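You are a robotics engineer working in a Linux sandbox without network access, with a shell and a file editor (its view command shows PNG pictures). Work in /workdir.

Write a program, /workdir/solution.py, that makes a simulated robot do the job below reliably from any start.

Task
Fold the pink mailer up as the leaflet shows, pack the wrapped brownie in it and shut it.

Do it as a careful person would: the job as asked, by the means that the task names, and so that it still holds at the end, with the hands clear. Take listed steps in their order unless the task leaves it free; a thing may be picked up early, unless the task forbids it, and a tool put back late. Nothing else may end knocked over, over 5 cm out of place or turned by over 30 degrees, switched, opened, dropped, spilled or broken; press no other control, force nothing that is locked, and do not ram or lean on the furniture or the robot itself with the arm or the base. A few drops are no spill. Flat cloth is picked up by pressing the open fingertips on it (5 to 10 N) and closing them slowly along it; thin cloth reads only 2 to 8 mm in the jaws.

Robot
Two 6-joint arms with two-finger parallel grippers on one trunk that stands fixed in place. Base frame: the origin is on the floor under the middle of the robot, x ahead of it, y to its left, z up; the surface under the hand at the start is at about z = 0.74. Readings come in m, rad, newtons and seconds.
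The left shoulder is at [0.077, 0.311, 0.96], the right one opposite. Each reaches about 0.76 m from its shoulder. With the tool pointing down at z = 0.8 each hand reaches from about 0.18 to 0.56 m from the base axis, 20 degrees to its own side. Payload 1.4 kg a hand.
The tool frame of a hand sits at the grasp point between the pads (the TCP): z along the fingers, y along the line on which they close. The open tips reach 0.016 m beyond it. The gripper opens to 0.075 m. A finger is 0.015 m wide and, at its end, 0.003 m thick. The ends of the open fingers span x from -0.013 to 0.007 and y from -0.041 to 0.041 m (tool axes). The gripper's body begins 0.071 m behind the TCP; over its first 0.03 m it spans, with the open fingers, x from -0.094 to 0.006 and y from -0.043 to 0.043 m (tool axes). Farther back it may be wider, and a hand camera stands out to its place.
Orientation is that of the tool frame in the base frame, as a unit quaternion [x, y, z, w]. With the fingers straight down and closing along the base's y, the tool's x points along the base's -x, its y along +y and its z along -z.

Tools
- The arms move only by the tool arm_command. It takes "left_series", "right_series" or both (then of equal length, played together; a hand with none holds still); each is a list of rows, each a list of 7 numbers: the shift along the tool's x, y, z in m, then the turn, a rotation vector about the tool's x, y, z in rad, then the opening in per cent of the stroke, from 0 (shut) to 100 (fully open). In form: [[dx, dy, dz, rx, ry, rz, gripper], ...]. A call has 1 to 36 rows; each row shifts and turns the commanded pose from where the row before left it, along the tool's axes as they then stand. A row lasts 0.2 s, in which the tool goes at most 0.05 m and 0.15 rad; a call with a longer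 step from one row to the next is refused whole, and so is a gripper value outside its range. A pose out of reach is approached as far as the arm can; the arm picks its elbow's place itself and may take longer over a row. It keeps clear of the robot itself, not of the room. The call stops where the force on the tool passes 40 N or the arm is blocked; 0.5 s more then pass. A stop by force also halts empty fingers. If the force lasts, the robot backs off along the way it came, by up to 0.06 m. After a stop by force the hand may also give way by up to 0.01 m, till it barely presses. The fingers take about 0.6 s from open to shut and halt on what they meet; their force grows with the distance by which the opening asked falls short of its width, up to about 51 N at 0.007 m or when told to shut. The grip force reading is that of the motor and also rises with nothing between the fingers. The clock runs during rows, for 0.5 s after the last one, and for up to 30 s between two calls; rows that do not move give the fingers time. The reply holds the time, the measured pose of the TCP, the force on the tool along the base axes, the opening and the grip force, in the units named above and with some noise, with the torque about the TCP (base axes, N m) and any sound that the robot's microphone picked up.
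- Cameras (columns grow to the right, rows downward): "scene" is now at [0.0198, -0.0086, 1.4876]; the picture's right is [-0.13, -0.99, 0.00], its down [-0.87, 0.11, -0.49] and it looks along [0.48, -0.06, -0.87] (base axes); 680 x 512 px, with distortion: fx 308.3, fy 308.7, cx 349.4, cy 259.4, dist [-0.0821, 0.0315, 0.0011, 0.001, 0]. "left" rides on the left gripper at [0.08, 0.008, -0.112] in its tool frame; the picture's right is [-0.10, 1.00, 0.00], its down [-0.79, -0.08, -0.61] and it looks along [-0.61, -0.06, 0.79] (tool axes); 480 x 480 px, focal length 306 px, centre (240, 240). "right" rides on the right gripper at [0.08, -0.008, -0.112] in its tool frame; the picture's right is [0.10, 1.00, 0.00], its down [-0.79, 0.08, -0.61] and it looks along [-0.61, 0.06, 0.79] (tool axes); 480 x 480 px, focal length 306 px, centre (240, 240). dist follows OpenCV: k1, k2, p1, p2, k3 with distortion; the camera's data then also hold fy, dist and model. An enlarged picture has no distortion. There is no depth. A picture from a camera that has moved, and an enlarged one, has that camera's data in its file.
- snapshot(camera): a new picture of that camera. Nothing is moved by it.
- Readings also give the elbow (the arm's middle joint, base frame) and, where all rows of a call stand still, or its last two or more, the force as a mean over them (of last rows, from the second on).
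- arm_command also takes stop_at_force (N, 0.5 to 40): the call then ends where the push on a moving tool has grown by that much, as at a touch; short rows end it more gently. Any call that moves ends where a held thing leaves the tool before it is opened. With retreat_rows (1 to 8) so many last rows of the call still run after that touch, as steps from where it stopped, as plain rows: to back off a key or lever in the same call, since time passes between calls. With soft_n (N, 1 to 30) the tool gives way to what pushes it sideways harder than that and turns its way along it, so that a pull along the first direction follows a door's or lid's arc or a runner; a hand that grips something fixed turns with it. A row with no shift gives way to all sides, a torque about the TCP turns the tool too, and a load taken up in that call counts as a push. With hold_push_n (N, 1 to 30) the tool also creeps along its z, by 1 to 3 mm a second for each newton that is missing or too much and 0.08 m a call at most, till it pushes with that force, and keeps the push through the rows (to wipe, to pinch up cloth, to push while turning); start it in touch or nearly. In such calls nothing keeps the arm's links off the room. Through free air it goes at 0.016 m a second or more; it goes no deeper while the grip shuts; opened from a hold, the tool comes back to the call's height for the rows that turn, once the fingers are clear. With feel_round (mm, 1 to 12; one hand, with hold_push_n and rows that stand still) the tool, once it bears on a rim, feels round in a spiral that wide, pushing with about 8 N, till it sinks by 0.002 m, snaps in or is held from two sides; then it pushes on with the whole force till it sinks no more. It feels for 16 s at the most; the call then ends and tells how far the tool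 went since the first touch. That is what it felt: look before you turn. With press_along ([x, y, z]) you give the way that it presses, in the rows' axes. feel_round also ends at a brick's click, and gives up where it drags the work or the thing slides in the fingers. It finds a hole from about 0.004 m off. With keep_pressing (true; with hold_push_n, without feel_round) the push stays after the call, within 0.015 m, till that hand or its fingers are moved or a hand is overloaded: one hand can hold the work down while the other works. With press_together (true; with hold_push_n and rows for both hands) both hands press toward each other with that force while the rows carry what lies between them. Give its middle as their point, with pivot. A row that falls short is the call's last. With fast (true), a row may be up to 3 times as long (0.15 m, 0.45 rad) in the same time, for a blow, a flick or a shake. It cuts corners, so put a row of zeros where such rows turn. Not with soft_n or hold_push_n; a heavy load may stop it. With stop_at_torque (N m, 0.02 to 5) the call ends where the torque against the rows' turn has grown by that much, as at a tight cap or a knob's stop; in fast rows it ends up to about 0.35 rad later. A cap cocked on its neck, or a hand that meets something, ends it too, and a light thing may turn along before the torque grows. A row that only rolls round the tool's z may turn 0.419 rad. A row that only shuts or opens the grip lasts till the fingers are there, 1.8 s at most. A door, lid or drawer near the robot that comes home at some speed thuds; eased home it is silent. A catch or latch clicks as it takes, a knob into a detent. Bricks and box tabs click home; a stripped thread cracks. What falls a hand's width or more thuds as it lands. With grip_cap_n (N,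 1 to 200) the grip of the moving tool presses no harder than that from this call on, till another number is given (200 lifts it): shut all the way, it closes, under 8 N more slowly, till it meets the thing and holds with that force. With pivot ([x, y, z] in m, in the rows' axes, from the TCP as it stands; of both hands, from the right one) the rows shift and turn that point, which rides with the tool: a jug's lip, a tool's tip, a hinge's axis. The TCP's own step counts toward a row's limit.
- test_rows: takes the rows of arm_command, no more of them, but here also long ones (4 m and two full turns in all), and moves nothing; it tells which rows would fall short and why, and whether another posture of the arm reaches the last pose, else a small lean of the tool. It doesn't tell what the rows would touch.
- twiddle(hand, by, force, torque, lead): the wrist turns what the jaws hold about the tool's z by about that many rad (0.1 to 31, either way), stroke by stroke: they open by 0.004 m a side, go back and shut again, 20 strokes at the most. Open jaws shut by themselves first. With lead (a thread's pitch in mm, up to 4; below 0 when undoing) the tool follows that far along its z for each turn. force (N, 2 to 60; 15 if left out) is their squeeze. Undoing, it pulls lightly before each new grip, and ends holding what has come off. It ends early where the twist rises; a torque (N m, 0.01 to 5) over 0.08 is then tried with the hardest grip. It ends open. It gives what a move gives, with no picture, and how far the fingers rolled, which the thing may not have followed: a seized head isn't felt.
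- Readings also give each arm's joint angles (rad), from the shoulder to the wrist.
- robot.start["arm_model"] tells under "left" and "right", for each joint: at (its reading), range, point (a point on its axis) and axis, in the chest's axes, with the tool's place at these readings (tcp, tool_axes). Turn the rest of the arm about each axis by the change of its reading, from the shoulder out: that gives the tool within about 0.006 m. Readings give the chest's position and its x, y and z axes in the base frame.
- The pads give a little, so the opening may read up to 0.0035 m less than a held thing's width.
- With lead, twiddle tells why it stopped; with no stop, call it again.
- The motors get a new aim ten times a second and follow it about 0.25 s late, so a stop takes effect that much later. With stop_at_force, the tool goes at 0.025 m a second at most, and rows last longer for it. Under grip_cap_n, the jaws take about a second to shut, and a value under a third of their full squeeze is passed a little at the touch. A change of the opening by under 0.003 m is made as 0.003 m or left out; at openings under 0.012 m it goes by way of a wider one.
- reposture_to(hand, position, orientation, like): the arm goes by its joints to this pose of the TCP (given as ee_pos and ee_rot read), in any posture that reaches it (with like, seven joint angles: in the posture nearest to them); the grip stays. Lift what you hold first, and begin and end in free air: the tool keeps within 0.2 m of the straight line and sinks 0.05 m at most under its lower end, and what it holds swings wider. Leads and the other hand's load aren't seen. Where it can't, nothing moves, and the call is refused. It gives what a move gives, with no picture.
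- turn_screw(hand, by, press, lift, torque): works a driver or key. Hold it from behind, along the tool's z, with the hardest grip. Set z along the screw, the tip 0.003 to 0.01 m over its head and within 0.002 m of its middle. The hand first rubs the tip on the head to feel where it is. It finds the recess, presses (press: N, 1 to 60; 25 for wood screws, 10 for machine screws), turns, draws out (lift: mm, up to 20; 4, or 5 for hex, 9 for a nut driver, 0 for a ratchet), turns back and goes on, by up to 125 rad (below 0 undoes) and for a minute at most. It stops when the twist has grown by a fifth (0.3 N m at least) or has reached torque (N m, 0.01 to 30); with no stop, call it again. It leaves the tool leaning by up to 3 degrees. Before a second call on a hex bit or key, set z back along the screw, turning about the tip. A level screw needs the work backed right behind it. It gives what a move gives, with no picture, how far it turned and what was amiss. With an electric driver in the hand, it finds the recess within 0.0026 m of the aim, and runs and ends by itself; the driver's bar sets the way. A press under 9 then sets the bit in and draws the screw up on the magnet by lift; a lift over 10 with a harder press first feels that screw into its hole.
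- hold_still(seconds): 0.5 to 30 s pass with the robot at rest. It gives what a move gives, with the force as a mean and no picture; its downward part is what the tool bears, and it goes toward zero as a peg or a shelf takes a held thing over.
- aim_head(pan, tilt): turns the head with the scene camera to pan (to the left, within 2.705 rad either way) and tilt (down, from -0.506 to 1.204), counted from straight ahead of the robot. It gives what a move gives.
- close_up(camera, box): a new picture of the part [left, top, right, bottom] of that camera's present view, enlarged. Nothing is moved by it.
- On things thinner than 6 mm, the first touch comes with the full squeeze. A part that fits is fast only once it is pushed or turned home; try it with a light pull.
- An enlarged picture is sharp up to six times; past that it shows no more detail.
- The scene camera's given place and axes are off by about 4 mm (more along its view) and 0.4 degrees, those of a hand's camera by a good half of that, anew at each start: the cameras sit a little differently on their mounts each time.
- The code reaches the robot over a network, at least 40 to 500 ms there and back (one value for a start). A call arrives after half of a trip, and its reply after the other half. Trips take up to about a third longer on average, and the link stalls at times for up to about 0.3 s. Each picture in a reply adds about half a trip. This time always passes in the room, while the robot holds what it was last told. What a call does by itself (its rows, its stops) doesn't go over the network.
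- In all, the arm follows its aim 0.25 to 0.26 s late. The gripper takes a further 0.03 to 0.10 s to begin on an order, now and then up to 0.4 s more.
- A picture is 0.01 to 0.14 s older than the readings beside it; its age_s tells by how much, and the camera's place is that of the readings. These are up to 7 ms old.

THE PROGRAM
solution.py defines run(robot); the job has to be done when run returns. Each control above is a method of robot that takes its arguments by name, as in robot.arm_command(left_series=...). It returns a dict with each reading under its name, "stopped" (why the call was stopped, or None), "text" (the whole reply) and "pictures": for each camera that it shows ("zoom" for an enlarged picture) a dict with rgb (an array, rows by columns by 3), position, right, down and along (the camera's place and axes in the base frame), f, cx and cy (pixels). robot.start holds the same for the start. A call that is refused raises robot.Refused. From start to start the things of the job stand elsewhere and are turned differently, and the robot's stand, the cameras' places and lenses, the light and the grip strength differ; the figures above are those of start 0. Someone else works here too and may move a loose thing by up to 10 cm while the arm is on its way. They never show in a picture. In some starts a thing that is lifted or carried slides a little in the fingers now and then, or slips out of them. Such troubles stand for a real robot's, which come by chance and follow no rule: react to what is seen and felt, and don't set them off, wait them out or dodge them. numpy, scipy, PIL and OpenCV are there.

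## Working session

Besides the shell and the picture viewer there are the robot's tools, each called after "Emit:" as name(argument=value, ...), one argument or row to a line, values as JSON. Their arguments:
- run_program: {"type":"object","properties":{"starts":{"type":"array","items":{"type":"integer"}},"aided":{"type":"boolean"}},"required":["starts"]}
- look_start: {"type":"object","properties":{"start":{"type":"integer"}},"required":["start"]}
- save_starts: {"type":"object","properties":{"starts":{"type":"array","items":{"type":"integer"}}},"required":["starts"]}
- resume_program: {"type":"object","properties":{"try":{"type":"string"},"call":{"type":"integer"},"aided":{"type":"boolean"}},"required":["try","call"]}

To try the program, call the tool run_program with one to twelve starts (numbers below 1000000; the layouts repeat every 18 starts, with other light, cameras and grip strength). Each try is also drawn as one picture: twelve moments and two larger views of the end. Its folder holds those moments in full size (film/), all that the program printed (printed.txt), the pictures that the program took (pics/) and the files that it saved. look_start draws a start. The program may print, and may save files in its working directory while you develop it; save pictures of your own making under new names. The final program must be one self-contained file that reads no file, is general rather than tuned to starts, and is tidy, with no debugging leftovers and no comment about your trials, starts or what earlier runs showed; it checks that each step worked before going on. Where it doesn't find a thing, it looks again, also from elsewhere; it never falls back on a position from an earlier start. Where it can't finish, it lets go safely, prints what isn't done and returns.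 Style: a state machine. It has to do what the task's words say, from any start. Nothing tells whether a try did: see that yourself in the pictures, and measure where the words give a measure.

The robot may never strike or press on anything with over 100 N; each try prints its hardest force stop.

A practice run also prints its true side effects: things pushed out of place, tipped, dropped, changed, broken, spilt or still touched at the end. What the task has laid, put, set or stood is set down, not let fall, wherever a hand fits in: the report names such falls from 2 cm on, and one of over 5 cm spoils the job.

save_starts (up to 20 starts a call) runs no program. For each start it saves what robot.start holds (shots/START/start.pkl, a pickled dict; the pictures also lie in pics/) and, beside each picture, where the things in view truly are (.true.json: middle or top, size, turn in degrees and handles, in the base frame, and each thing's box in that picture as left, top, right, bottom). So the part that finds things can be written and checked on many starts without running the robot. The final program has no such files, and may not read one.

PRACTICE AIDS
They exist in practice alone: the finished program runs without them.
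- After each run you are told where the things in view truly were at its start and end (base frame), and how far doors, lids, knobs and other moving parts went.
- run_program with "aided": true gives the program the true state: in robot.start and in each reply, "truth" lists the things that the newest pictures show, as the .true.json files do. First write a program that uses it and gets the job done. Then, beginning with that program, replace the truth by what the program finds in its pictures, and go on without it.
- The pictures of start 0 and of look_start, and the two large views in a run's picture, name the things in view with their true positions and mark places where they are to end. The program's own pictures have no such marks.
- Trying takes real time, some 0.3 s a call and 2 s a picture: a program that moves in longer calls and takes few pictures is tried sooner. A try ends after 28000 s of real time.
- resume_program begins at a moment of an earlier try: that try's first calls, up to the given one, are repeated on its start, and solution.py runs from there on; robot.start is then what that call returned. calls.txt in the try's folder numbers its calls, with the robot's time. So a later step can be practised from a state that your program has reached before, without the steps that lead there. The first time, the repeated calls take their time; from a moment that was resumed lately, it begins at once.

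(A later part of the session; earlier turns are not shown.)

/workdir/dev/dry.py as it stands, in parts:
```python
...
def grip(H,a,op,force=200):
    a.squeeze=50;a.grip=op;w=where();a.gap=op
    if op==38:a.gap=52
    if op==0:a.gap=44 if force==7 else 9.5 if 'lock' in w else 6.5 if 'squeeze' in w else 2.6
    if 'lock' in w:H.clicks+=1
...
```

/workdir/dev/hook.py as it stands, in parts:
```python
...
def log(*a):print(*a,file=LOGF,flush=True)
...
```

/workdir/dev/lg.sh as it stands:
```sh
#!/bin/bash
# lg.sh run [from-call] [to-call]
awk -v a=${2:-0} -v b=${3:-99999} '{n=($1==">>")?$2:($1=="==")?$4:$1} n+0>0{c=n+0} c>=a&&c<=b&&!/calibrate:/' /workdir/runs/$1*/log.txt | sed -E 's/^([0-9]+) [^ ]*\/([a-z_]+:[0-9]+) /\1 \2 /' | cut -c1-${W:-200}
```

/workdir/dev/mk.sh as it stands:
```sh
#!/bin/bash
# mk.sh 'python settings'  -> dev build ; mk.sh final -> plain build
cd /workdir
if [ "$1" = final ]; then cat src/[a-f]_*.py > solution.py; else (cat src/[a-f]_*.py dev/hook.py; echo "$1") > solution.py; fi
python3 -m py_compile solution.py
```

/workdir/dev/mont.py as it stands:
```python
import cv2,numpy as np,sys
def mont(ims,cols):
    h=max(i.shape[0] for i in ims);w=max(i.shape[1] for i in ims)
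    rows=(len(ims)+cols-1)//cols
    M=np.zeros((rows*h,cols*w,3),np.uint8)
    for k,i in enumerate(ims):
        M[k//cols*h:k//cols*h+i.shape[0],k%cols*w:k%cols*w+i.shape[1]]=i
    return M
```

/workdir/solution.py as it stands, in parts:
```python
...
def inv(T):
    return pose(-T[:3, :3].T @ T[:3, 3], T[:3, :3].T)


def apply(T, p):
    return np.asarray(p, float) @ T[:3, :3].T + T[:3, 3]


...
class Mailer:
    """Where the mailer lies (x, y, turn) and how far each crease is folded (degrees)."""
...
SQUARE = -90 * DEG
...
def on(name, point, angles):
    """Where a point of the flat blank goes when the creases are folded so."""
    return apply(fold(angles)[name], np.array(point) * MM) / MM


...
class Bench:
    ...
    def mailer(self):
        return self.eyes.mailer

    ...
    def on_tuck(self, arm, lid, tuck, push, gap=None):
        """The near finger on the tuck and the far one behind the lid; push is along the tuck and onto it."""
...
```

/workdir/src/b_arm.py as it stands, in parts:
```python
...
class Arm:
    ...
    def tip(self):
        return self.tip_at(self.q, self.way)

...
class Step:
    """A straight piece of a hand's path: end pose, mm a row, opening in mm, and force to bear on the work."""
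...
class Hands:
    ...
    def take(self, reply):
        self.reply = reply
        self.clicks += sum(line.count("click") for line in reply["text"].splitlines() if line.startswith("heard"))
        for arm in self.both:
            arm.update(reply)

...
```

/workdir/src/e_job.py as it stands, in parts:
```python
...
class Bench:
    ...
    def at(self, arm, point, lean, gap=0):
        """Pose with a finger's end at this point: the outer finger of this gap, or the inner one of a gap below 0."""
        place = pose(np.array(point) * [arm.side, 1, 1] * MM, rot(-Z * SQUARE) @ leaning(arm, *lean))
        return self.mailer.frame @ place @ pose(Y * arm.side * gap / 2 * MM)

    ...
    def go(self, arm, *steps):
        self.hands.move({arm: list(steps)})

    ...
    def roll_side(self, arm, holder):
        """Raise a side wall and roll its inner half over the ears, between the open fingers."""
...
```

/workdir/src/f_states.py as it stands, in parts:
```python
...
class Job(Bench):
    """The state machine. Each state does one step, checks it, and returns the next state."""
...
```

```bash
cd /workdir && W=170 dev/lg.sh 082_start7 196 272
```

```text
196 SEE set_back:1521/measure:809 [395.9  -2.5 -90.9] err[6.9 1.5 0.1] met0.93 wr0.06 front89/90 back88/88 RW2/2
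== fold_right_side call 196 t 560.5
197 get_under_side:1142 R(236,-24,36) m(1,1,-4) g0 
198 get_under_side:1143 R(227,-35,6) m(-1,0,2) g0 
199 get_under_side:1145 L(-45,-55,39) m(1,2,-1) g2:57 box(391,-4,753,-91,7) front=87 LO=6
200 get_under_side:1146 R(186,-24,5) m(1,1,1) g0 
201 get_under_side:1147 L(-42,-54,30) m(-0,3,-2) g2:57 F5.0/7 box(393,-5,742,-91,0) RO=10 RT=5 RI=4 LO=1
202 SEE et_under_side:1148/measure:809 [399.8  -2.6 -90.6] err[6.8 2.4 0.4] met0.89 wr0.06 front88/89 back87/87 RO13/10
204 roll_side:1178 R(65,-2,51) m(2,3,1) g62 F2.2/5 RO=90 RT=77 RI=10
205 roll_side:1180 R(71,-5,21) m(-4,-0,-0) g38 F4.1/7 RT=99 RI=47
   >> 206 ['stopped in row 7 (right hand): the held thing left the tool; the commanded pose is now the measured one']
207 roll_side:1182 R(81,-3,20) m(-5,2,3) g13:6 box(394,-3,741,-90,0) RBE=92 RT=69 RI=106
208 lock_side:1189 R(81,2,29) m(-4,0,4) g13:8 RBE=90 RT=72 RI=100
209 lock_side:1190 R(81,2,29) m(-4,-0,4) g13:8 
210 lock_side:1192 R(81,2,29) m(-4,0,4) g13:7 
211 lock_side:1193 R(84,-3,13) m(-1,-5,-12) g13:7 F16.0/13 RT=70 RI=105
212 lock_side:1194 R(82,0,13) m(-1,3,0) g13:5 
213 lock_side:1198 R(82,0,13) m(-1,3,0) g18 
214 lock_side:1189 R(85,6,33) m(-0,4,8) g18 
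215 lock_side:1190 R(83,5,32) m(-2,3,7) g10:10 RI=109
216 lock_side:1192 R(84,5,33) m(-1,3,8) g9:8 RI=111
   >> 217 ['heard: click, click']
217 lock_side:1193 R(86,-1,18) m(1,-3,-7) g10:6 F14.0/12 RT=83 RI=98
218 lock_side:1194 R(84,1,19) m(-2,2,1) g9:6 
219 grip:339 R(84,1,19) m(-2,2,1) g9:57 
220 fold_right_side:1530 R(84,1,19) m(-2,2,1) g9:57 
221 fold_right_side:1531 R(85,1,19) m(-1,2,1) g9:57 F5.0/9 
222 let_go:950 L(-42,-57,30) m(1,0,1) g2:57 
223 let_go:951 L(-42,-56,30) m(0,1,1) g30 box(394,-5,742,-90,0) 
224 let_go:952 L(-97,-55,101) m(-0,3,-0) g30 
== flatten_wing call 224 t 632.1
225 flatten_wing:1548 L(-191,-18,111) m(-1,2,1) g0 
226 SEE flatten_wing:1549/measure:809 [401.1  -3.3 -90.5] err[ 7.1  1.7 -0.5] met0.94 wr0.05 back88/88 LFE92/91 LBE90/89 LW17/17
227 flatten_wing:1555 L(-101,31,123) m(-1,-1,1) g0 
228 flatten_wing:1556 L(-110,67,122) m(2,-3,2) g0 F1.6/11 box(395,-7,742,-91,0) lid=-5 LW=-9
229 flatten_wing:1557 L(-122,37,127) m(1,6,6) g0 lid=-1 LW=-0
230 flatten_wing:1548 L(-191,-19,108) m(-1,1,-2) g0 
231 SEE flatten_wing:1549/measure:809 [402.2  -5.4 -91.2] err[ 7.2  1.6 -0.2] met0.92 wr0.05 back88/88 LFE93/91 LBE89/89 LW1/-0
== fold_left_side call 231 t 654.8
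232 get_under_side:1142 L(-240,-17,37) m(-5,8,-3) g0 
234 get_under_side:1143 L(-231,-33,4) m(-3,2,0) g0 
235 get_under_side:1145 R(86,-6,20) m(0,-3,-2) g9:57 box(389,-7,752,-91,6) 
236 get_under_side:1146 L(-186,-26,4) m(-1,-1,-0) g0 
237 get_under_side:1147 R(83,-1,19) m(-0,1,0) g9:57 F5.0/12 box(393,-5,742,-90,0) LO=9 LT=5 LI=4
238 SEE et_under_side:1148/measure:809 [399.7  -3.7 -90.4] err[ 6.7  1.3 -0.4] met0.88 wr0.06 front89/89 back86/88 LO13/9
240 roll_side:1178 L(-66,-6,50) m(-3,-1,-1) g61 F2.2/5 LO=90 LT=81 LI=9
241 roll_side:1180 L(-71,-9,24) m(4,-4,3) g35 F4.1/8 LT=99 LI=45
242 roll_side:1182 L(-80,-7,22) m(7,-2,6) g18:24 box(394,-7,741,-90,0) LFE=89 LT=83 LI=84
243 lock_side:1189 L(-82,-7,23) m(3,-9,-2) g15:6 LT=75 LI=97
244 lock_side:1190 L(-82,-7,23) m(3,-9,-2) g15:6 
245 lock_side:1192 L(-82,-7,23) m(3,-9,-2) g15:6 
246 lock_side:1193 L(-82,-11,17) m(3,-13,-8) g15:8 F16.0/16 
247 lock_side:1194 L(-84,-11,20) m(-2,-0,3) g15:8 box(392,-3,742,-90,0) LT=72 LI=101
248 lock_side:1198 L(-82,-11,21) m(0,-1,5) g20 LI=94
249 lock_side:1189 L(-84,-10,24) m(1,-12,-1) g17 LT=77
250 lock_side:1190 L(-85,-10,24) m(0,-12,-1) g15:12 LI=96
251 lock_side:1192 L(-85,-10,24) m(-0,-12,-1) g14:5 LT=74
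252 lock_side:1193 L(-85,-12,19) m(0,-14,-6) g15:7 F14.0/14 LI=98
253 lock_side:1194 L(-84,-10,20) m(1,2,1) g15:8 LI=100
254 lock_side:1198 L(-82,-11,23) m(3,1,4) g20 LI=90
255 lock_side:1189 L(-84,-5,27) m(1,-7,2) g17 LT=80
256 lock_side:1190 L(-84,-5,27) m(1,-7,2) g16:10 
257 lock_side:1192 L(-84,-5,27) m(1,-7,2) g16:9 
258 lock_side:1193 L(-84,-9,15) m(1,-11,-10) g17:10 F20.0/19 LT=78
259 lock_side:1194 L(-83,-5,18) m(1,4,3) g16:5 LT=75 LI=96
260 lock_side:1198 L(-83,-5,17) m(1,4,2) g21 LI=92
261 lock_side:1189 L(-85,-4,21) m(-0,-6,-4) g16:6 box(393,-1,743,-90,1) LI=96
262 lock_side:1190 L(-86,-4,21) m(-1,-6,-4) g14:6 LT=73 LI=100
263 lock_side:1192 L(-86,-4,21) m(-1,-6,-4) g14:6 
264 lock_side:1193 L(-86,-8,16) m(-1,-10,-9) g14:6 F12.0/13 box(393,-1,741,-89,0) 
265 lock_side:1194 L(-86,-6,19) m(0,2,2) g14:6 LI=102
266 lock_side:1198 L(-86,-6,18) m(0,2,2) g20 LI=97
267 lock_side:1189 L(-86,-4,24) m(-1,-6,-1) g17 LT=76 LI=94
268 lock_side:1190 L(-86,-4,24) m(-1,-6,-1) g15:8 LI=96
269 lock_side:1192 L(-86,-4,24) m(-1,-6,-1) g15:8 
270 lock_side:1193 L(-87,-9,18) m(-2,-11,-7) g15:9 F18.0/16 
271 lock_side:1194 L(-86,-5,22) m(1,3,3) g15:6 LT=73 LI=100
272 lock_side:1198 L(-86,-5,21) m(1,3,3) g20 LI=94
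!! SETBACK 272
== recover call 272 t 758.8
```

```bash
cd /workdir && W=170 dev/lg.sh 082_start2 237 326
```

```text
237 SEE set_back:1521/measure:809 [390.6   0.4 -90.8] err[-2.4 -3.6 -0.8] met0.89 wr0.07 front90/90 back87/88 RW2/1
== fold_right_side call 237 t 661.8
238 get_under_side:1142 R(235,-26,36) m(-0,-1,-4) g0 box(392,4,742,-90,1) 
239 get_under_side:1143 R(228,-36,6) m(-0,-1,2) g0 
240 get_under_side:1145 L(-44,-53,40) m(-1,1,-1) g2:52 box(397,1,756,-90,8) front=87 LO=7
241 get_under_side:1146 R(184,-26,5) m(-1,-1,1) g0 
242 get_under_side:1147 L(-42,-51,29) m(-3,3,-3) g2:52 F5.0/8 box(400,2,742,-90,0) front=89 RO=10 RT=5 RI=5 LO=1
243 SEE et_under_side:1148/measure:809 [397.6  -0.5 -90.9] err[-2.4 -2.5 -0.9] met0.87 wr0.07 front88/89 back86/86 RO12/10
245 roll_side:1178 R(65,-5,48) m(2,0,-2) g62 F2.2/6 RO=90 RT=82 RI=10
246 roll_side:1180 R(73,-10,15) m(-2,-5,-6) g37 F4.1/6 RT=98 RI=56
   >> 247 ['stopped in row 7 (right hand): the held thing left the tool; the commanded pose is now the measured one']
248 roll_side:1182 R(82,-7,16) m(-4,-2,-0) g16 box(401,4,741,-90,0) RT=70 RI=104
249 lock_side:1189 R(81,6,33) m(-4,4,8) g16 
250 lock_side:1190 R(82,5,33) m(-3,3,8) g11:7 
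251 lock_side:1192 R(82,5,33) m(-3,3,8) g11:7 
252 lock_side:1193 R(85,-6,13) m(0,-8,-12) g9:34 F16.0/11 box(400,2,742,-90,0) RT=80 RI=100
253 lock_side:1194 R(84,-2,15) m(-1,3,2) g9:34 
254 lock_side:1198 R(83,-2,16) m(-2,4,3) g14 
255 lock_side:1189 R(83,7,32) m(-2,5,7) g14 
256 lock_side:1190 R(84,7,32) m(-1,5,7) g9:19 
257 lock_side:1192 R(84,8,32) m(-1,6,7) g9:19 
   >> 258 ['heard: click, click']
258 lock_side:1193 R(85,4,29) m(0,2,4) g9:20 F14.0/22 
259 lock_side:1194 R(84,7,32) m(-1,3,3) g9:19 
260 grip:339 R(84,8,32) m(-1,3,3) g9:44 
261 fold_right_side:1530 R(84,8,32) m(-1,3,3) g9:44 
262 fold_right_side:1531 R(83,7,31) m(-2,3,3) g9:44 F5.0/9 
263 let_go:950 L(-41,-58,29) m(1,1,0) g2:52 
264 let_go:951 L(-42,-57,30) m(0,1,1) g30 
265 let_go:952 L(-93,-57,102) m(3,2,1) g30 
== flatten_wing call 265 t 740.7
266 flatten_wing:1548 L(-188,-21,110) m(2,-1,-0) g0 
267 SEE flatten_wing:1549/measure:809 [397.7  -1.  -90.6] err[-2.3 -3.  -0.6] met0.84 wr0.04 back87/88 LFE92/91 LBE86/86 LW20/18
268 flatten_wing:1555 L(-98,34,123) m(1,1,1) g0 
269 flatten_wing:1556 L(-109,69,121) m(4,-3,1) g0 F1.6/10 lid=-6 LW=-10
270 flatten_wing:1557 L(-121,35,125) m(2,2,3) g0 lid=-2 LW=-1
271 flatten_wing:1548 L(-192,-21,109) m(-2,-1,-1) g0 
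272 SEE flatten_wing:1549/measure:809 [398.6  -1.3 -91.1] err[-2.4 -3.3 -1.1] met0.80 wr0.04 back87/88 LFE92/91 LBE86/86 LW1/-1
== fold_left_side call 272 t 762.5
273 get_under_side:1142 L(-236,-27,36) m(-1,-2,-4) g0 
275 get_under_side:1143 L(-229,-36,4) m(-1,-1,-0) g0 
276 get_under_side:1145 R(89,4,32) m(1,1,1) g9:44 box(398,-1,752,-90,7) 
277 get_under_side:1146 L(-185,-27,5) m(0,-2,1) g0 
278 get_under_side:1147 R(86,5,31) m(2,2,2) g9:44 F5.0/12 box(401,-1,743,-91,1) LO=8 LT=4 LI=4
279 SEE et_under_side:1148/measure:809 [397.6  -4.6 -91.4] err[-3.4 -3.6 -0.4] met0.73 wr0.05 front90/89 back86/88 LO11/8
281 roll_side:1178 L(-65,-6,49) m(-2,-1,-1) g61 F2.2/5 box(401,-1,741,-91,0) LBE=90 LO=90 LT=80 LI=10
282 roll_side:1180 L(-71,-12,19) m(3,-7,-2) g37 F4.1/7 LT=99 LI=47
   >> 283 ['stopped in row 7 (left hand): the held thing left the tool; the commanded pose is now the measured one']
284 roll_side:1182 L(-80,-9,19) m(6,-4,2) g14:8 box(403,-4,742,-91,0) LT=70 LI=104
285 lock_side:1189 L(-82,-4,24) m(3,-6,-1) g16 
286 lock_side:1190 L(-85,-3,24) m(0,-5,-1) g9:20 LI=111
287 lock_side:1192 L(-85,-3,24) m(0,-5,-1) g9:20 
288 lock_side:1193 L(-86,-8,20) m(-1,-10,-5) g9:21 F16.0/19 
289 lock_side:1194 L(-84,-4,24) m(2,4,4) g9:21 
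290 lock_side:1198 L(-85,-7,22) m(1,1,2) g14 
291 lock_side:1189 L(-85,-1,25) m(-0,-3,0) g14 
292 lock_side:1190 L(-85,-0,25) m(0,-2,0) g9:13 
293 lock_side:1192 L(-85,0,25) m(0,-2,0) g9:34 
294 lock_side:1193 L(-86,-3,22) m(-1,-5,-3) g9:35 F14.0/17 
295 lock_side:1194 L(-84,0,25) m(2,4,3) g9:34 
296 lock_side:1198 L(-85,-1,24) m(2,2,2) g14 
297 lock_side:1189 L(-84,1,25) m(1,-1,0) g14 
298 lock_side:1190 L(-85,1,25) m(0,-1,-0) g9:24 LT=75 LI=106
299 lock_side:1192 L(-85,1,25) m(0,-1,-0) g9:24 
300 lock_side:1193 L(-88,-6,19) m(-3,-8,-6) g9:24 F20.0/22 
301 lock_side:1194 L(-84,1,25) m(3,7,6) g9:24 
302 lock_side:1198 L(-86,-3,20) m(2,3,1) g14 LI=103
303 lock_side:1189 L(-85,1,24) m(0,-1,-1) g14 
304 lock_side:1190 L(-85,1,25) m(-0,-1,-0) g9:14 LT=77
305 lock_side:1192 L(-85,1,25) m(-0,-1,0) g9:34 box(405,-3,742,-92,0) 
306 lock_side:1193 L(-86,-1,22) m(-1,-3,-3) g9:34 F12.0/11 
307 lock_side:1194 L(-84,1,25) m(1,3,2) g9:33 
308 lock_side:1198 L(-85,1,24) m(1,2,2) g14 
309 lock_side:1189 L(-86,0,24) m(-1,-2,-1) g14 
310 lock_side:1190 L(-85,0,24) m(-0,-2,-1) g9:29 
311 lock_side:1192 L(-85,0,24) m(-0,-2,-1) g9:29 
312 lock_side:1193 L(-87,-5,19) m(-2,-7,-6) g9:29 F18.0/18 
313 lock_side:1194 L(-85,0,24) m(2,5,5) g9:29 
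314 lock_side:1198 L(-86,-3,22) m(1,2,3) g14 
!! SETBACK 314
== recover call 314 t 866.4
315 let_go:950 L(-86,-3,22) m(-0,-1,-0) g14 
316 let_go:951 L(-88,-6,21) m(-2,-3,-1) g32 
317 let_go:952 L(-81,-41,95) m(5,6,7) g32 
318 park:962 L(-330,-130,189) m(2,6,-1) g32 
319 let_go:950 R(83,10,31) m(0,1,1) g9:44 
320 let_go:951 R(84,10,32) m(1,2,1) g27 
321 let_go:952 R(77,-33,99) m(-5,5,4) g27 
322 park:962 R(323,-116,188) m(-5,3,-2) g27 
323 SEE recover:1702/measure:809 [401.2  -5.4 -92.1] err[-3.8 -3.4 -0.1] met0.71 wr0.02 LO90/90 LT5/78 LI0/101
324 SEE recover:1702/measure:809 [401.3  -5.5 -92.1] err[-3.7 -3.5 -0.1] met0.84 wr0.02 LO90/90 LT96/78 LI14/101
325 SEE recover:1702/measure:809 [401.2  -5.6 -92.1] err[-3.8 -3.6 -0.1] met0.86 wr0.02 LO90/90 LT71/78 LI51/101
326 SEE recover:1702/measure:809 [401.2  -5.5 -92.1] err[-3.8 -3.5 -0.1] met0.84 wr0.02 LO90/90 LT77/78 LI97/101
== pack call 326 t 883.5
```

```bash
cd /workdir && grep -n "heard" runs/082_start2/log.txt runs/082_start6/log.txt; W=170 dev/lg.sh 082_start6 338 384
```

```text
runs/082_start2/log.txt:242:   >> 258 ['heard: click, click']
runs/082_start6/log.txt:230:   >> 245 ['heard: click, click']
runs/082_start6/log.txt:268:   >> 281 ['heard: click, click']
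338 SEE fold_wings:1620/measure:809 [400.9  -9.9 -83.7] err[5.9 3.1 0.3] met0.73 wr0.06 RW103/104
== shut_lid call 338 t 881.3
339 shut_lid:1628 R(100,95,204) m(-5,4,4) g30 
340 shut_lid:1629 R(-15,90,208) m(-0,-1,-1) g30 
341 bear_on:1240 R(-9,67,206) m(6,5,-5) g32 F4.0/20 L(-46,57,114) m(1,4,-1) g5:60 F2.7/10 box(400,-17,743,-84,1) brownie(413,-14,759,93,1) tuck=12
342 bear_on:1240 R(-8,65,204) m(7,16,4) g35 F4.2/19 L(-45,56,113) m(2,3,-2) g5:60 F2.0/7 box(398,-17,742,-85,0) brownie(411,-14,757,92,0) 
343 bear_on:1249 R(-8,64,203) m(8,15,4) g35 F5.7/18 
344 bear_on:1249 R(-8,63,202) m(8,13,3) g35 F7.0/17 tuck=14
345 bear_on:1249 R(-7,62,202) m(8,13,2) g35 F8.2/14 
346 bear_on:1249 R(-7,59,200) m(8,10,0) g35 F9.2/15 tuck=20
347 bear_on:1249 R(-7,54,197) m(9,4,-2) g35 F10.0/10 tuck=30
348 bear_on:1240 R(-8,35,159) m(8,-9,-26) g38 F10.2/7 L(-43,54,113) m(4,1,-2) g6:59 F0.9/7 box(396,-18,741,-85,0) brownie(409,-15,757,91,0) tuck=106
349 bear_on:1240 R(-10,37,152) m(7,-4,-17) g41 F6.2/7 L(-43,54,113) m(4,1,-2) g6:60 tuck=116
350 bear_on:1240 R(-15,40,154) m(1,-2,-5) g38 F3.5/16 L(-46,55,113) m(1,2,-2) g5:60 box(397,-15,741,-84,0) brownie(410,-12,757,93,0) 
351 release_wing:1289 L(-47,53,114) m(0,-0,-1) g13 box(399,-14,742,-84,0) brownie(411,-10,757,93,0) LW=161
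352 release_wing:1290 L(-147,28,131) m(3,3,1) g66 LW=108
353 SEE shut_lid:1636/measure:809 [404.4 -10.9 -83.3] err[5.4 3.1 0.7] met0.73 wr0.04 
354 shut_lid:1637 L(-10,71,10) m(0,-5,-2) g0 
355 shut_lid:1639 L(-9,64,4) m(1,-0,-2) g0 
356 shut_lid:1639 L(-9,65,5) m(1,0,-1) g0 
357 shut_lid:1639 L(-9,65,5) m(1,0,-1) g0 
358 shut_lid:1639 L(-9,65,5) m(1,0,-1) g0 
359 shut_lid:1640 L(-12,63,-3) m(-2,-2,-5) g0 F10.0/18 LW=104
360 SEE shut_lid:1641/measure:809 [404.7 -10.4 -83.3] err[5.7 3.6 0.7] met0.71 wr0.05 
361 bear_on:1240 R(-16,20,144) m(0,2,-1) g39:4 F5.4/13 brownie(413,-10,757,93,0) lid=11
362 bear_on:1240 R(-15,19,132) m(2,15,1) g50:47 F5.4/5 box(396,-14,741,-84,0) brownie(409,-11,757,92,0) lid=6
363 bear_on:1249 R(-14,18,132) m(2,15,1) g50:46 F6.1/10 
364 bear_on:1249 R(-14,18,132) m(2,14,1) g50:47 F6.8/11 
365 bear_on:1249 R(-14,18,131) m(2,14,1) g50:46 F7.5/13 
366 shut_lid:1643 R(-14,18,131) m(2,14,1) g51:9 F7.5/8 
367 shut_lid:1650 R(-15,19,132) m(-0,1,1) g51:9 F4.3/12 
368 bear_on:1240 R(-14,-6,112) m(-0,3,3) g50:8 F4.3/7 box(400,-14,741,-84,0) brownie(413,-10,757,92,0) lid=30
369 bear_on:1249 R(-14,-6,111) m(0,3,3) g50:8 F4.6/6 
370 bear_on:1249 R(-14,-6,111) m(1,3,2) g50:7 F5.1/7 
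371 bear_on:1240 R(-14,-14,100) m(0,2,3) g50:7 F5.2/6 lid=40
372 bear_on:1240 R(-14,-18,89) m(1,2,3) g50:8 F5.4/10 lid=50
373 shut_lid:1654 R(-22,-14,103) m(-6,33,22) g63:4 F3.9/11 box(384,-6,741,-91,0) brownie(402,-6,757,85,0) lid=24 tuck=69
374 shut_lid:1655 R(-23,-12,105) m(-6,35,23) g61:12 F3.9/10 tuck=72
375 shut_lid:1656 R(-19,-7,94) m(-2,44,32) g61:14 F12.0/25 box(385,-6,749,-91,8) brownie(404,-5,762,86,8) lid=36
   >> 376 ['stopped in row 7 (right hand): the held thing left the tool; the commanded pose is now the measured one']
377 leave:946 R(11,-51,131) m(-2,-0,-1) g60 box(338,-32,741,-89,0) brownie(354,-33,757,88,0) lid=15 tuck=63
378 leave:946 L(-97,96,39) m(2,2,-3) g0 
== check_shut call 378 t 961.2
379 park:962 L(-351,-94,191) m(3,0,1) g0 R(301,-166,190) m(-1,5,-0) g60 box(365,-121,741,-163,0) brownie(372,-148,757,17,0) lid=21 tuck=66
380 SEE check_shut:1663/measure:809 [369.5 -16.4 -73.2] err[  4.5 104.6  89.8] met0.11 wr1.12 lid33/21 tuck32/66
381 SEE check_shut:1663/measure:809 [389.5 -17.2 -74.8] err[ 24.5 103.8  88.2] met0.04 wr1.20 lid36/21 tuck3/66 RBE83/90
383 SEE check_shut:1663/measure:815 [ 352.  -120.3 -124.9] err[-13.    0.7  38.1] met0.05 wr0.33 lid21/21 tuck4/66
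384 SEE check_shut:1663/measure:815 [ 360.8 -125.6 -121.9] err[-4.2 -4.6 41.1] met0.06 wr0.42 lid82/21 tuck58/66
!! SETBACK 384
== recover call 384 t 966.9
```

```bash
cd /workdir && W=170 dev/lg.sh 082_start6 229 291 | grep -E "roll_side|lock_side|heard" ; W=170 dev/lg.sh 082_start7 273 321
```

```text
237 roll_side:1178 R(66,-5,48) m(3,0,-2) g61 F2.2/6 RBE=90 RO=90 RT=81 RI=10
238 roll_side:1180 R(74,-8,17) m(-0,-3,-4) g37 F4.1/6 RT=99 RI=51
241 roll_side:1182 R(84,-4,16) m(-2,1,-0) g14 box(390,-1,741,-85,0) RT=70 RI=107
242 lock_side:1189 R(82,6,31) m(-3,4,6) g14 
243 lock_side:1190 R(84,5,29) m(-1,3,4) g9:12 RI=110
244 lock_side:1192 R(84,5,29) m(-1,3,4) g9:8 
   >> 245 ['heard: click, click']
245 lock_side:1193 R(89,-7,11) m(4,-9,-14) g10:8 F16.0/10 RT=84 RI=97
246 lock_side:1194 R(86,-6,10) m(-3,1,-1) g9:5 box(388,-2,741,-86,0) 
268 roll_side:1178 L(-65,-6,48) m(-2,-1,-2) g61 F2.2/9 box(391,-4,741,-87,0) LBE=90 LO=90 LT=80 LI=10
269 roll_side:1180 L(-70,-3,22) m(5,2,1) g37 F4.1/8 LT=99 LI=46
271 roll_side:1182 L(-80,-0,22) m(6,5,5) g16 box(393,-7,741,-88,0) LT=72 LI=101
272 lock_side:1189 L(-80,2,26) m(5,0,1) g16 LT=74 LI=98
273 lock_side:1190 L(-81,2,26) m(4,0,1) g12:10 LT=70 LI=106
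274 lock_side:1192 L(-82,2,26) m(3,0,1) g11:8 
275 lock_side:1193 L(-82,-3,18) m(3,-5,-7) g11:9 F16.0/15 
276 lock_side:1194 L(-81,1,21) m(1,4,2) g11:8 
277 lock_side:1198 L(-79,-1,20) m(3,2,2) g16 
278 lock_side:1189 L(-83,1,26) m(2,-1,1) g16 
279 lock_side:1190 L(-83,1,26) m(2,-1,1) g9:13 LT=76
280 lock_side:1192 L(-83,1,26) m(2,-1,1) g9:7 
   >> 281 ['heard: click, click']
281 lock_side:1193 L(-85,-5,14) m(-0,-7,-11) g10:6 F14.0/10 LT=82 LI=99
282 lock_side:1194 L(-83,-2,16) m(2,3,2) g9:5 
273 let_go:950 L(-84,-8,25) m(1,-2,4) g20 LI=90
274 let_go:951 L(-84,-8,25) m(1,-3,3) g38 LO=88 LI=79
275 let_go:952 L(-98,-42,98) m(-2,8,10) g38 LO=52 LT=56 LI=60
276 park:962 L(-345,-132,163) m(-12,0,-27) g38 
277 let_go:950 R(81,2,19) m(-1,0,0) g9:57 
278 let_go:951 R(81,2,19) m(-1,0,0) g27 
279 let_go:952 R(77,-37,92) m(-4,5,6) g27 
280 park:962 R(325,-121,191) m(-2,6,1) g27 
281 SEE recover:1702/measure:809 [398.    1.  -89.2] err[ 6.   2.  -0.2] met0.55 wr0.03 LO77/52 LT1/56 LI1/60
282 SEE recover:1702/measure:809 [397.9   1.  -89.2] err[ 5.9  2.  -0.2] met0.54 wr0.03 LO69/52 LT8/56 LI8/60
283 SEE recover:1702/measure:809 [398.3   0.9 -89.1] err[ 6.3  1.9 -0.1] met0.77 wr0.01 LO52/52 LT59/56 LI53/60
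284 SEE recover:1702/measure:809 [397.6   0.9 -89.1] err[ 5.6  1.9 -0.1] met0.76 wr0.01 LO55/52 LT31/56 LI82/60
== flatten_wing call 284 t 776.0
285 pinch:992 R(89,-52,89) m(4,-5,-0) g29 
287 pinch:993 R(84,5,21) m(-1,-0,-1) g29 
288 pinch:994 R(84,5,21) m(-1,0,-1) g9:57 
289 flatten_wing:1546 R(84,5,21) m(-1,0,-1) g9:58 F5.0/7 
290 flatten_wing:1548 L(-197,-34,95) m(-7,-14,-15) g0 
291 SEE flatten_wing:1549/measure:809 [398.4   1.  -89.3] err[ 6.4  2.  -0.3] met0.80 wr0.03 back87/88 LFE92/89 LBE92/89 LW0/-0 LI54/60
== fold_left_side call 291 t 809.2
292 roll_side:1176 L(-172,-38,73) m(-6,-4,-11) g58 
293 roll_side:1177 L(-113,-7,53) m(-2,-2,1) g58 
294 roll_side:1178 L(-75,-11,43) m(-12,-6,-4) g58:2 F2.2/7 LO=65 LT=50 LI=68
295 roll_side:1180 L(-59,-3,38) m(16,2,16) g51:56 F4.1/16 box(398,-9,742,-91,0) LFE=92 LBE=120 LO=83 LT=-6 LI=122
!! SETBACK 295
== recover call 295 t 831.0
296 let_go:950 L(-62,-1,38) m(-4,2,1) g51:52 LBE=108 LO=78 LI=124
297 let_go:951 L(-63,-0,38) m(-4,2,1) g70 LBE=89 LO=69 LT=11 LI=71
298 let_go:952 L(-69,-39,118) m(-3,4,11) g70 back=91 LO=52 LT=14
299 park:962 L(-346,-128,168) m(-15,-4,-22) g70 
300 let_go:950 R(92,7,21) m(1,2,0) g9:57 
301 let_go:951 R(93,6,21) m(1,1,0) g27 
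302 let_go:952 R(85,-37,88) m(-4,7,4) g27 
303 park:962 R(326,-126,191) m(-3,6,1) g27 
304 SEE recover:1702/measure:809 [402.9  -7.4 -91.4] err[ 5.9  1.6 -0.4] met0.71 wr0.03 LO77/51 LT-0/14 LI-0/70
305 SEE recover:1702/measure:809 [402.6  -7.4 -91.4] err[ 5.6  1.6 -0.4] met0.73 wr0.02 LO67/51 LT10/14 LI8/70
306 SEE recover:1702/measure:809 [403.8  -7.5 -91.3] err[ 6.8  1.5 -0.3] met0.82 wr0.00 LO49/51 LT38/14 LI48/70
307 SEE recover:1702/measure:809 [404.6  -7.4 -91.3] err[ 7.6  1.6 -0.3] met0.83 wr0.01 LO46/51 LT55/14 LI34/70
== flatten_wing call 307 t 849.4
308 pinch:992 R(89,-54,88) m(4,-7,-1) g29 
309 pinch:993 R(84,3,22) m(-1,-2,-0) g29 
310 pinch:994 R(84,3,22) m(-1,-2,-0) g9:57 
311 flatten_wing:1546 R(84,4,21) m(-1,-1,-1) g9:57 F5.0/9 
312 flatten_wing:1548 L(-197,-31,98) m(-7,-11,-12) g0 
313 SEE flatten_wing:1549/measure:809 [405.7  -6.5 -91.3] err[ 7.7  1.5 -0.3] met0.84 wr0.03 back91/91 LFE92/91 LBE89/89 LW1/-0 LT55/14 LI34/70
== fold_left_side call 313 t 881.0
314 roll_side:1176 L(-203,-33,80) m(-6,-0,-6) g63 
315 roll_side:1177 L(-144,-8,53) m(-2,-3,-2) g63 
316 roll_side:1178 L(-75,-13,46) m(-11,-8,-4) g60 F2.2/7 LO=69 LT=30 LI=83
   >> 317 ['stopped in row 12 (left hand): the held thing left the tool; the commanded pose is now the measured one']
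318 roll_side:1180 L(-65,-8,35) m(9,-3,13) g49:54 F4.1/16 box(401,-10,741,-92,0) front=91 LFE=110 LO=88 LT=-7 LI=128
319 roll_side:1182 L(-69,-4,31) m(17,1,15) g45:50 LFE=91 LO=86 LI=135
320 lock_side:1189 L(-70,-3,30) m(15,-5,5) g43:53 box(403,-9,742,-93,0) LT=-10 LI=139
321 lock_side:1190 L(-70,-2,30) m(15,-4,5) g44:12 LT=2 LI=129
!! SETBACK 321
```

```bash
cd /workdir && ls runs/082_start6/pics | sed -n '1,3p;$p'; ls runs/082_start6/pics | wc -l; cat dev/sm.py; python3 dev/sm.py 082_start6 360 4; sed -n '358,364p' runs/082_start6/calls.txt | cut -c1-200
```

```text
000_left.json
000_left.png
000_right.json
451_zoom.png
194
import sys,glob;sys.path.insert(0,'/workdir/dev')
from mont import *
d=glob.glob('/workdir/runs/%s*'%sys.argv[1])[0];f=sorted(glob.glob(d+'/s*.jpg'))
f=[x for x in f if int(x[-8:-4])>=int(sys.argv[2])][:int(sys.argv[3]) if len(sys.argv)>3 else 6]
ims=[cv2.resize(cv2.imread(x),(520,392)) for x in f]
if len(sys.argv)>4:ims.append(cv2.resize(cv2.imread(sorted(glob.glob(d+'/film/*'))[-1])[60:290,160:465],(520,392),interpolation=cv2.INTER_CUBIC))
cv2.imwrite('/workdir/view/a.png',mont(ims,3 if len(ims)>4 else 2))
358 920.6 s arm_command
359 921.9 s arm_command
360 922.0 s close_up
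361 925.1 s arm_command
362 927.3 s arm_command
363 928.4 s arm_command
364 929.4 s arm_command
```

```bash
cd /workdir && ls runs/082_start6/film; python3 dev/sm.py 082_start6 338 4
```

```text
00_0s.png
01_24s.png
02_60s.png
03_113s.png
04_182s.png
05_271s.png
06_382s.png
07_540s.png
08_732s.png
09_875s.png
10_979s.png
11_1069s.png
```

View /workdir/view/a.png

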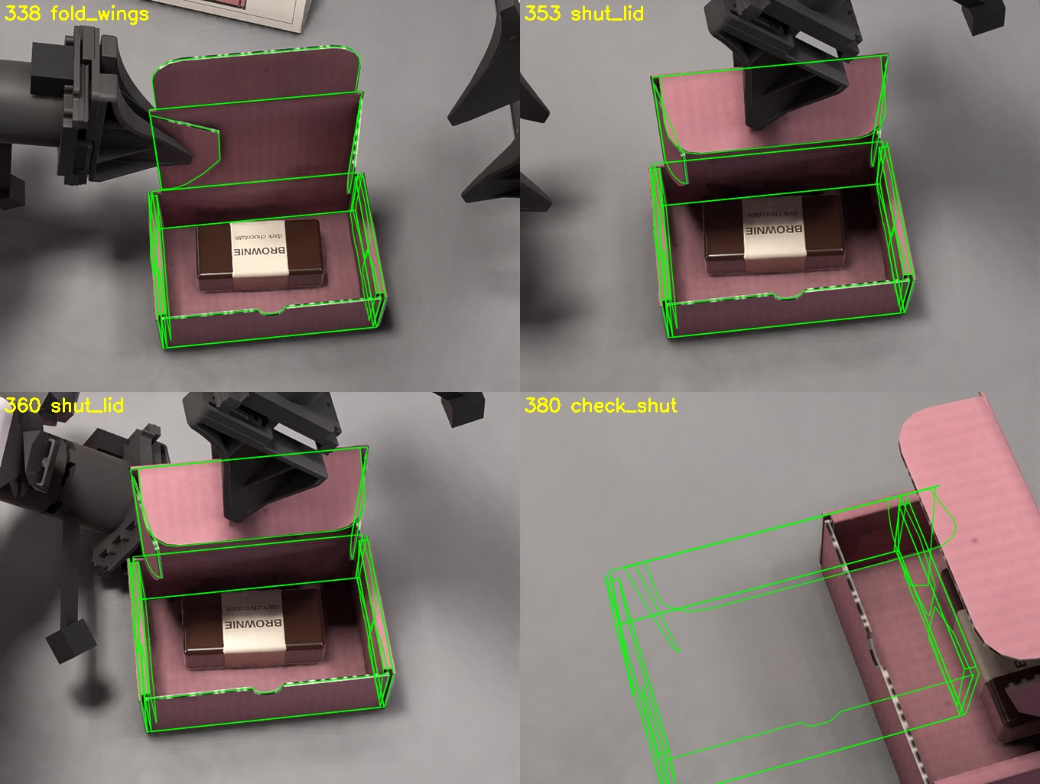

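```bash
cd /workdir && cat > /tmp/t1.py <<'E'
import sys;sys.path.insert(0,'/workdir')
import os;os.chdir('/tmp')
from solution import *
class A:side=1
class B(Bench):
    def __init__(s):
        s.eyes=type('E',(),{})();s.eyes.mailer=Mailer((0,0,SQUARE));s.right=A()
b=B()
for lid in (0,5,10,15,20,24,27):
    st=b.on_tuck(b.right,lid,114,(3,4.5));B_=inv(b.mailer.frame)
    T=B_@st.pose
    print(lid,st.grip,T[:3,3]*1000,apply(T,[0,st.grip/2000,0])*1000,apply(T,[0,-st.grip/2000,0])*1000,B_[:3,:3]@st.push, 'edge',on('tuck',(0,276,0),{'back':90,'lid':lid,'tuck':114}))
E
python3 /tmp/t1.py; W=170 dev/lg.sh 082_start2 373 411
```

```text
0 38.69911279188959 [-16.4  41.8 157.1] [-15.   22.5 158.6] [-17.7  61.  155.6] [ 0.  -0.9 -5.3] edge [  0.    8.2 148.9]
5 39.11422556614158 [-16.4  33.5 153.7] [-15.   14.  155.3] [-17.7  52.9 152.2] [-0.  -0.4 -5.4] edge [  0.    0.6 144.4]
10 39.844872062167326 [-16.4  25.6 149.6] [-15.    5.8 151.2] [-17.8  45.4 148.1] [-0.   0.  -5.4] edge [  0.   -6.6 139.2]
15 40.92069425079966 [-16.4  18.4 144.8] [-15.   -2.  146.4] [-17.9  38.7 143.2] [-0.   0.5 -5.4] edge [  0.  -13.3 133.4]
20 42.387771954778216 [-16.5  11.7 139.3] [-15.   -9.3 141. ] [-18.   32.8 137.7] [-0.   1.  -5.3] edge [  0.  -19.5 127. ]
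24 43.887680906548255 [-16.5   7.  134.5] [-15.  -14.9 136.2] [-18.1  28.8 132.8] [-0.   1.3 -5.2] edge [  0.  -24.  121.6]
27 45.23321410036105 [-16.6   3.7 130.6] [-15.  -18.8 132.4] [-18.2  26.2 128.8] [-0.   1.6 -5.2] edge [  0.  -27.1 117.3]
373 SEE fold_wings:1620/measure:809 [398.4  -5.7 -89.9] err[-3.6 -3.7  0.1] met0.84 wr0.06 RW104/104 LI52/101
== shut_lid call 373 t 999.6
374 shut_lid:1628 R(103,89,199) m(-2,-2,-1) g30 
375 shut_lid:1629 R(-13,89,209) m(2,-2,-1) g30 
376 bear_on:1240 R(-10,66,212) m(5,4,1) g32 F4.0/19 L(-43,60,112) m(1,4,-3) g6:53 F2.7/10 box(406,-5,742,-90,0) brownie(421,-4,757,85,0) tuck=14
377 bear_on:1249 R(-10,65,212) m(5,3,0) g32 F4.8/15 
378 bear_on:1249 R(-10,62,210) m(5,0,-1) g32 F5.6/20 tuck=17
379 bear_on:1240 R(-10,45,197) m(5,-4,-2) g35 F5.6/16 L(-43,59,111) m(1,4,-4) g6:52 F2.0/10 back=90 tuck=50
380 bear_on:1240 R(-11,37,175) m(5,-7,-9) g38 F5.1/6 L(-41,58,112) m(3,3,-3) g6:52 F0.9/8 tuck=82
381 bear_on:1240 R(-12,39,169) m(4,-2,-0) g41 F3.8/10 L(-42,58,112) m(2,3,-3) g6:52 tuck=92
382 bear_on:1240 R(-14,42,156) m(2,-0,-2) g38 F3.8/7 L(-42,59,112) m(2,3,-3) g6:52 tuck=113
383 release_wing:1289 L(-44,55,113) m(0,-0,-2) g10:2 box(405,-4,741,-88,0) LW=168
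384 release_wing:1290 L(-148,27,132) m(2,2,2) g66 box(407,-6,741,-87,0) brownie(421,-5,757,87,0) lid=3 LW=104
385 SEE shut_lid:1636/measure:809 [404.5  -9.9 -87.8] err[-2.5 -3.9 -0.8] met0.77 wr0.05 LI53/101
386 shut_lid:1637 L(-11,72,11) m(-1,-4,-1) g0 tuck=115
387 shut_lid:1639 L(-11,66,5) m(-1,2,-1) g0 LI=101
388 shut_lid:1639 L(-11,66,5) m(-1,1,-1) g0 
389 shut_lid:1639 L(-11,66,5) m(-1,1,-1) g0 
390 shut_lid:1639 L(-11,66,6) m(-1,1,-0) g0 
391 shut_lid:1640 L(-14,67,-3) m(-4,2,-5) g0 F10.0/14 
392 SEE shut_lid:1641/measure:809 [404.9  -9.5 -87.7] err[-2.1 -3.5 -0.7] met0.79 wr0.05 LI53/101
393 bear_on:1240 R(-15,17,142) m(1,-1,-3) g40:3 F5.4/13 lid=13
394 bear_on:1240 R(-13,10,134) m(3,7,4) g44:5 F5.3/10 box(409,-7,741,-87,0) lid=18
395 bear_on:1249 R(-14,10,134) m(3,6,3) g44:4 F5.7/9 
396 bear_on:1249 R(-14,10,134) m(3,6,3) g44:5 F6.3/7 
397 bear_on:1249 R(-14,10,134) m(3,6,3) g44:5 F6.8/8 
398 bear_on:1249 R(-14,9,133) m(3,5,2) g43:4 F7.5/10 
399 shut_lid:1643 R(-14,4,131) m(3,1,0) g40:9 F7.5/5 lid=24
400 shut_lid:1650 R(-13,5,132) m(0,1,1) g40:8 F4.3/11 
401 bear_on:1240 R(-12,-21,103) m(2,-0,1) g39:7 F4.3/8 lid=50
402 bear_on:1240 R(-11,-27,90) m(2,-0,2) g39:6 F4.3/9 lid=59
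403 bear_on:1240 R(-10,-33,73) m(3,-2,-3) g35:8 F4.3/8 lid=73
404 shut_lid:1654 R(-17,-45,83) m(0,2,2) g60 F1.4/9 tuck=101
405 shut_lid:1655 R(-17,-46,84) m(-0,2,2) g60 F1.4/9 
406 shut_lid:1656 R(-9,-55,57) m(7,-4,-6) g60 F12.0/16 box(407,-10,741,-86,0) brownie(419,-8,757,88,0) lid=91 tuck=88
407 leave:946 R(12,-49,134) m(-1,2,2) g60 
408 leave:946 L(-99,98,42) m(0,4,0) g0 
== check_shut call 408 t 1078.2
409 park:962 L(-343,-121,192) m(1,0,2) g0 R(312,-145,187) m(-2,3,-3) g60 
410 SEE check_shut:1663/measure:809 [404.9 -13.  -86.1] err[-3.1 -4.  -0.1] met0.85 wr0.02 lid93/92 tuck90/88 LI53/100
411 SEE check_shut:1663/measure:809 [404.5 -12.9 -86.1] err[-3.5 -3.9 -0.1] met0.82 wr0.02 lid121/92 tuck57/88 LI53/100
```

```bash
cd /workdir && cat > dev/x.py <<'E'
def show(self,arm,tag=''):
    T=self.robot.truth;n=arm.name
    B=inv(self.mailer.frame);p=apply(B,arm.tip[:3,3])*1000
    o,t,i=[T[n+' '+k]['now'] for k in('outer','top','inner')]
    log('   ##',tag,'p(%.0f,%.0f,%.0f) g%.2f:%.1f  o%.1f t%.1f i%.1f sum%.1f'%(*p,arm.gap,arm.squeeze,o,t,i,o+t+i-90),'clicks',self.hands.clicks)
def roll(self):
    self.roll_side(self.left,self.right);return self.exp
def exp(self):
    arm=self.left;H=self.hands;S=lambda t:show(self,arm,t);lean=(0,35,0)
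    S('rolled')
    H.grip(arm,0);S('full')
    H.grip(arm,12.5);S('12.5')
    H.grip(arm,17);S('17')
    self.go(arm,Step(self.at(arm,(85,2,33),lean),6),Step(rows=2));S('up')
    H.grip(arm,9.5);S('9.5')
    H.grip(arm,14);S('14')
    H.grip(arm,8.5);S('8.5')
    self.go(arm,Step(push=-16*Z,rows=3),Step(push=-16*Z,rows=2));S('slid')
    self.go(arm,Step(arm.tip,rows=2))
Job.roll=roll;Job.exp=exp;FORCE='roll'
E
dev/mk.sh "$(cat dev/x.py)"
```

```text
(no output)
```

Emit:
resume_program(
  try="082_start7",
  call=231,
  aided=true,
)

```text
start 7: the program ran to its end; ended at 710 s after 21 calls; force stops 0; side effects: mailer right side is still touched; mailer right inner is still touched; mailer left side is still touched; mailer left inner is still touched; picture: runs/083_start7/film.png
truly, at the start (base frame, m): pink mailer middle [0.411, 0.009, 0.741], turned -97.0 degrees; wrapped brownie middle [0.539, -0.218, 0.754], turned -10.0 degrees; pink mailer inside top [0.414, 0.008, 0.743], turned -97.0 degrees; pink mailer left front ear middle [0.341, 0.128, 0.741], turned to -0.0 degrees (shut 90.0, open 0.0); pink mailer front wall middle [0.326, 0.02, 0.741], turned to 0.0 degrees (shut 90.0, open 0.0); pink mailer left outer wall middle [0.425, 0.125, 0.741], turned to -0.0 degrees (shut 90.0, open 0.0); pink mailer left wall top middle [0.43, 0.157, 0.741], turned to 0.0 degrees (shut 90.0, open 0.0); pink mailer left inner wall middle [0.434, 0.189, 0.741], turned to 0.0 degrees (shut 90.0, open 0.0); pink mailer left back ear middle [0.508, 0.107, 0.741], turned to 0.0 degrees (shut 90.0, open 0.0); pink mailer right front ear middle [0.313, -0.089, 0.741], turned to -0.0 degrees (shut 90.0, open 0.0); pink mailer back wall middle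 [0.495, -0.002, 0.741], turned to -0.0 degrees (shut 90.0, open 0.0); pink mailer right outer wall middle [0.396, -0.108, 0.741], turned to -0.0 degrees (shut 90.0, open 0.0); pink mailer right wall top middle [0.391, -0.14, 0.741], turned to 0.0 degrees (shut 90.0, open 0.0); pink mailer left lid wing middle [0.592, 0.085, 0.741], turned to 0.0 degrees (shut 90.0, open 0.0); pink mailer right back ear middle [0.48, -0.111, 0.741], turned to 0.0 degrees (shut 90.0, open 0.0); pink mailer lid middle [0.579, -0.013, 0.741], turned to -0.0 degrees (shut 90.0, open 0.0)
truly, at the end (base frame, m): pink mailer middle [0.395, -0.006, 0.741], turned -91.0 degrees; wrapped brownie middle [0.539, -0.218, 0.754], turned -10.0 degrees; pink mailer inside top [0.399, -0.006, 0.743], turned -91.0 degrees; pink mailer right inner wall middle [0.395, -0.088, 0.772], turned to 97.8 degrees (shut 90.0, open 0.0); pink mailer right outer wall middle [0.394, -0.094, 0.771], turned to 90.4 degrees (shut 90.0, open 0.0); pink mailer left inner wall middle [0.396, 0.076, 0.772], turned to 101.9 degrees (shut 90.0, open 0.0); pink mailer left outer wall middle [0.396, 0.082, 0.771], turned to 89.7 degrees (shut 90.0, open 0.0); pink mailer left wall top middle [0.396, 0.079, 0.8], turned to 78.4 degrees (shut 90.0, open 0.0); pink mailer right front ear middle [0.362, -0.091, 0.77], turned to 89.8 degrees (shut 90.0, open 0.0); pink mailer left front ear middle [0.364, 0.079, 0.77], turned to 89.5 degrees (shut 90.0, open 0.0); pink mailer right wall top middle [0.395, -0.091, 0.8], turned to 82.6 degrees (shut 90.0, open 0.0); pink mailer right back ear middle [0.427, -0.092, 0.77], turned to 89.9 degrees (shut 90.0, open 0.0); pink mailer left back ear middle [0.429, 0.079, 0.77], turned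 to 89.5 degrees (shut 90.0, open 0.0); pink mailer front wall middle [0.338, -0.006, 0.77], turned to 88.2 degrees (shut 90.0, open 0.0); pink mailer left lid wing middle [0.459, 0.091, 0.855], turned to -0.2 degrees (shut 90.0, open 0.0); pink mailer back wall middle [0.453, -0.007, 0.771], turned to 87.2 degrees (shut 90.0, open 0.0)
truly, parts that move: pink mailer left front ear turns from 90 (shut) to 0 (open) degrees: -0 at the start, -1 to 172 on the way, 89.5 at the end; pink mailer front wall turns from 90 (shut) to 0 (open) degrees: 0 at the start, 0 to 89.9 on the way, 88.2 at the end; pink mailer left outer wall turns from 90 (shut) to 0 (open) degrees: -0 at the start, -0.1 to 90.5 on the way, 89.7 at the end; pink mailer left wall top turns from 90 (shut) to 0 (open) degrees: 0 at the start, 0 to 99.5 on the way, 78.4 at the end; pink mailer left inner wall turns from 90 (shut) to 0 (open) degrees: 0 at the start, -0.1 to 111.2 on the way, 101.9 at the end; pink mailer left back ear turns from 90 (shut) to 0 (open) degrees: 0 at the start, -45.8 to 167.8 on the way, 89.5 at the end; pink mailer right front ear turns from 90 (shut) to 0 (open) degrees: -0 at the start, -0 to 172 on the way, 89.8 at the end; pink mailer back wall turns from 90 (shut) to 0 (open) degrees: -0 at the start, -0 to 153.8 on the way, 87.2 at the end
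roll@231 exp@243 252
```

```bash
cd /workdir; grep -E "##|heard|==|restored" runs/083*/log.txt
```

```text
restored /workdir/state/fold_left_side_231_654.8_264709238411.pkl 0.0214
== roll call 231 t 655.0
== exp call 243 t 693.6
   ## rolled p(-80,-7,26) g14.70:1.7  o89.3 t72.8 i99.7 sum171.8 clicks 2
   ## full p(-82,-7,26) g8.30:57.3  o90.2 t68.8 i111.2 sum180.2 clicks 2
   ## 12.5 p(-81,-6,27) g13.40:4.7  o89.8 t70.8 i102.9 sum173.5 clicks 2
   ## 17 p(-80,-6,27) g17.60:1.3  o89.0 t71.3 i97.5 sum167.8 clicks 2
   ## up p(-81,-2,31) g17.30:1.5  o88.9 t75.2 i92.3 sum166.4 clicks 2
   ## 9.5 p(-84,-1,32) g12.80:0.0  o89.7 t75.9 i103.2 sum178.8 clicks 2
   ## 14 p(-84,-2,31) g13.80:0.0  o89.6 t77.3 i101.8 sum178.7 clicks 2
   ## 8.5 p(-84,-1,31) g9.30:8.2  o89.7 t77.9 i102.4 sum180.0 clicks 2
   ## slid p(-85,-5,29) g9.30:8.2  o89.7 t78.0 i102.3 sum180.0 clicks 2
```

```bash
cd /workdir && cat > dev/xl.py <<'E'
def show(self,arm,tag=''):
    T=self.robot.truth;n=arm.name
    B=inv(self.mailer.frame);p=apply(B,arm.tip[:3,3])*1000
    o,t,i=[T[n+' '+k]['now'] for k in('outer','top','inner')]
    log('   ##',tag,'t%.1f p(%.0f,%.0f,%.0f) g%.1f:%.1f  o%.1f t%.1f i%.1f sum%.1f'%(self.robot.t,*p,arm.gap,arm.squeeze,o,t,i,o+t+i-90),'clicks',self.hands.clicks)
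def roll(self):
    self.roll_side(self.left,self.right);return self.exp
Job.roll=roll
E
cat > dev/x.py <<'E'
def exp(self):
    arm=self.left;H=self.hands;S=lambda t:show(self,arm,t);lean=(0,35,0)
    def G(g,n=1):
        arm.grip=g;H.take(self.robot.arm_command(left_series=[[0]*6+[g/.75]]*n));S('g%.1f'%g)
    def W():H.take(self.robot.hold_still(seconds=1));S('wait')
    S('rolled')
    G(9.5);W();G(9.5);G(14);W();G(9);W();G(9,3);G(14);G(8.7);W();G(8.2);W();G(9);W();G(14);G(10.5);W();G(14);G(8.8)
    self.go(arm,Step(push=-22*Z,rows=3),Step(push=-22*Z,rows=2));S('slid')
    self.go(arm,Step(arm.tip,rows=2));S('end')
Job.exp=exp;FORCE='exp'
E
dev/mk.sh "$(cat dev/xl.py dev/x.py)"
```

```text
(no output)
```

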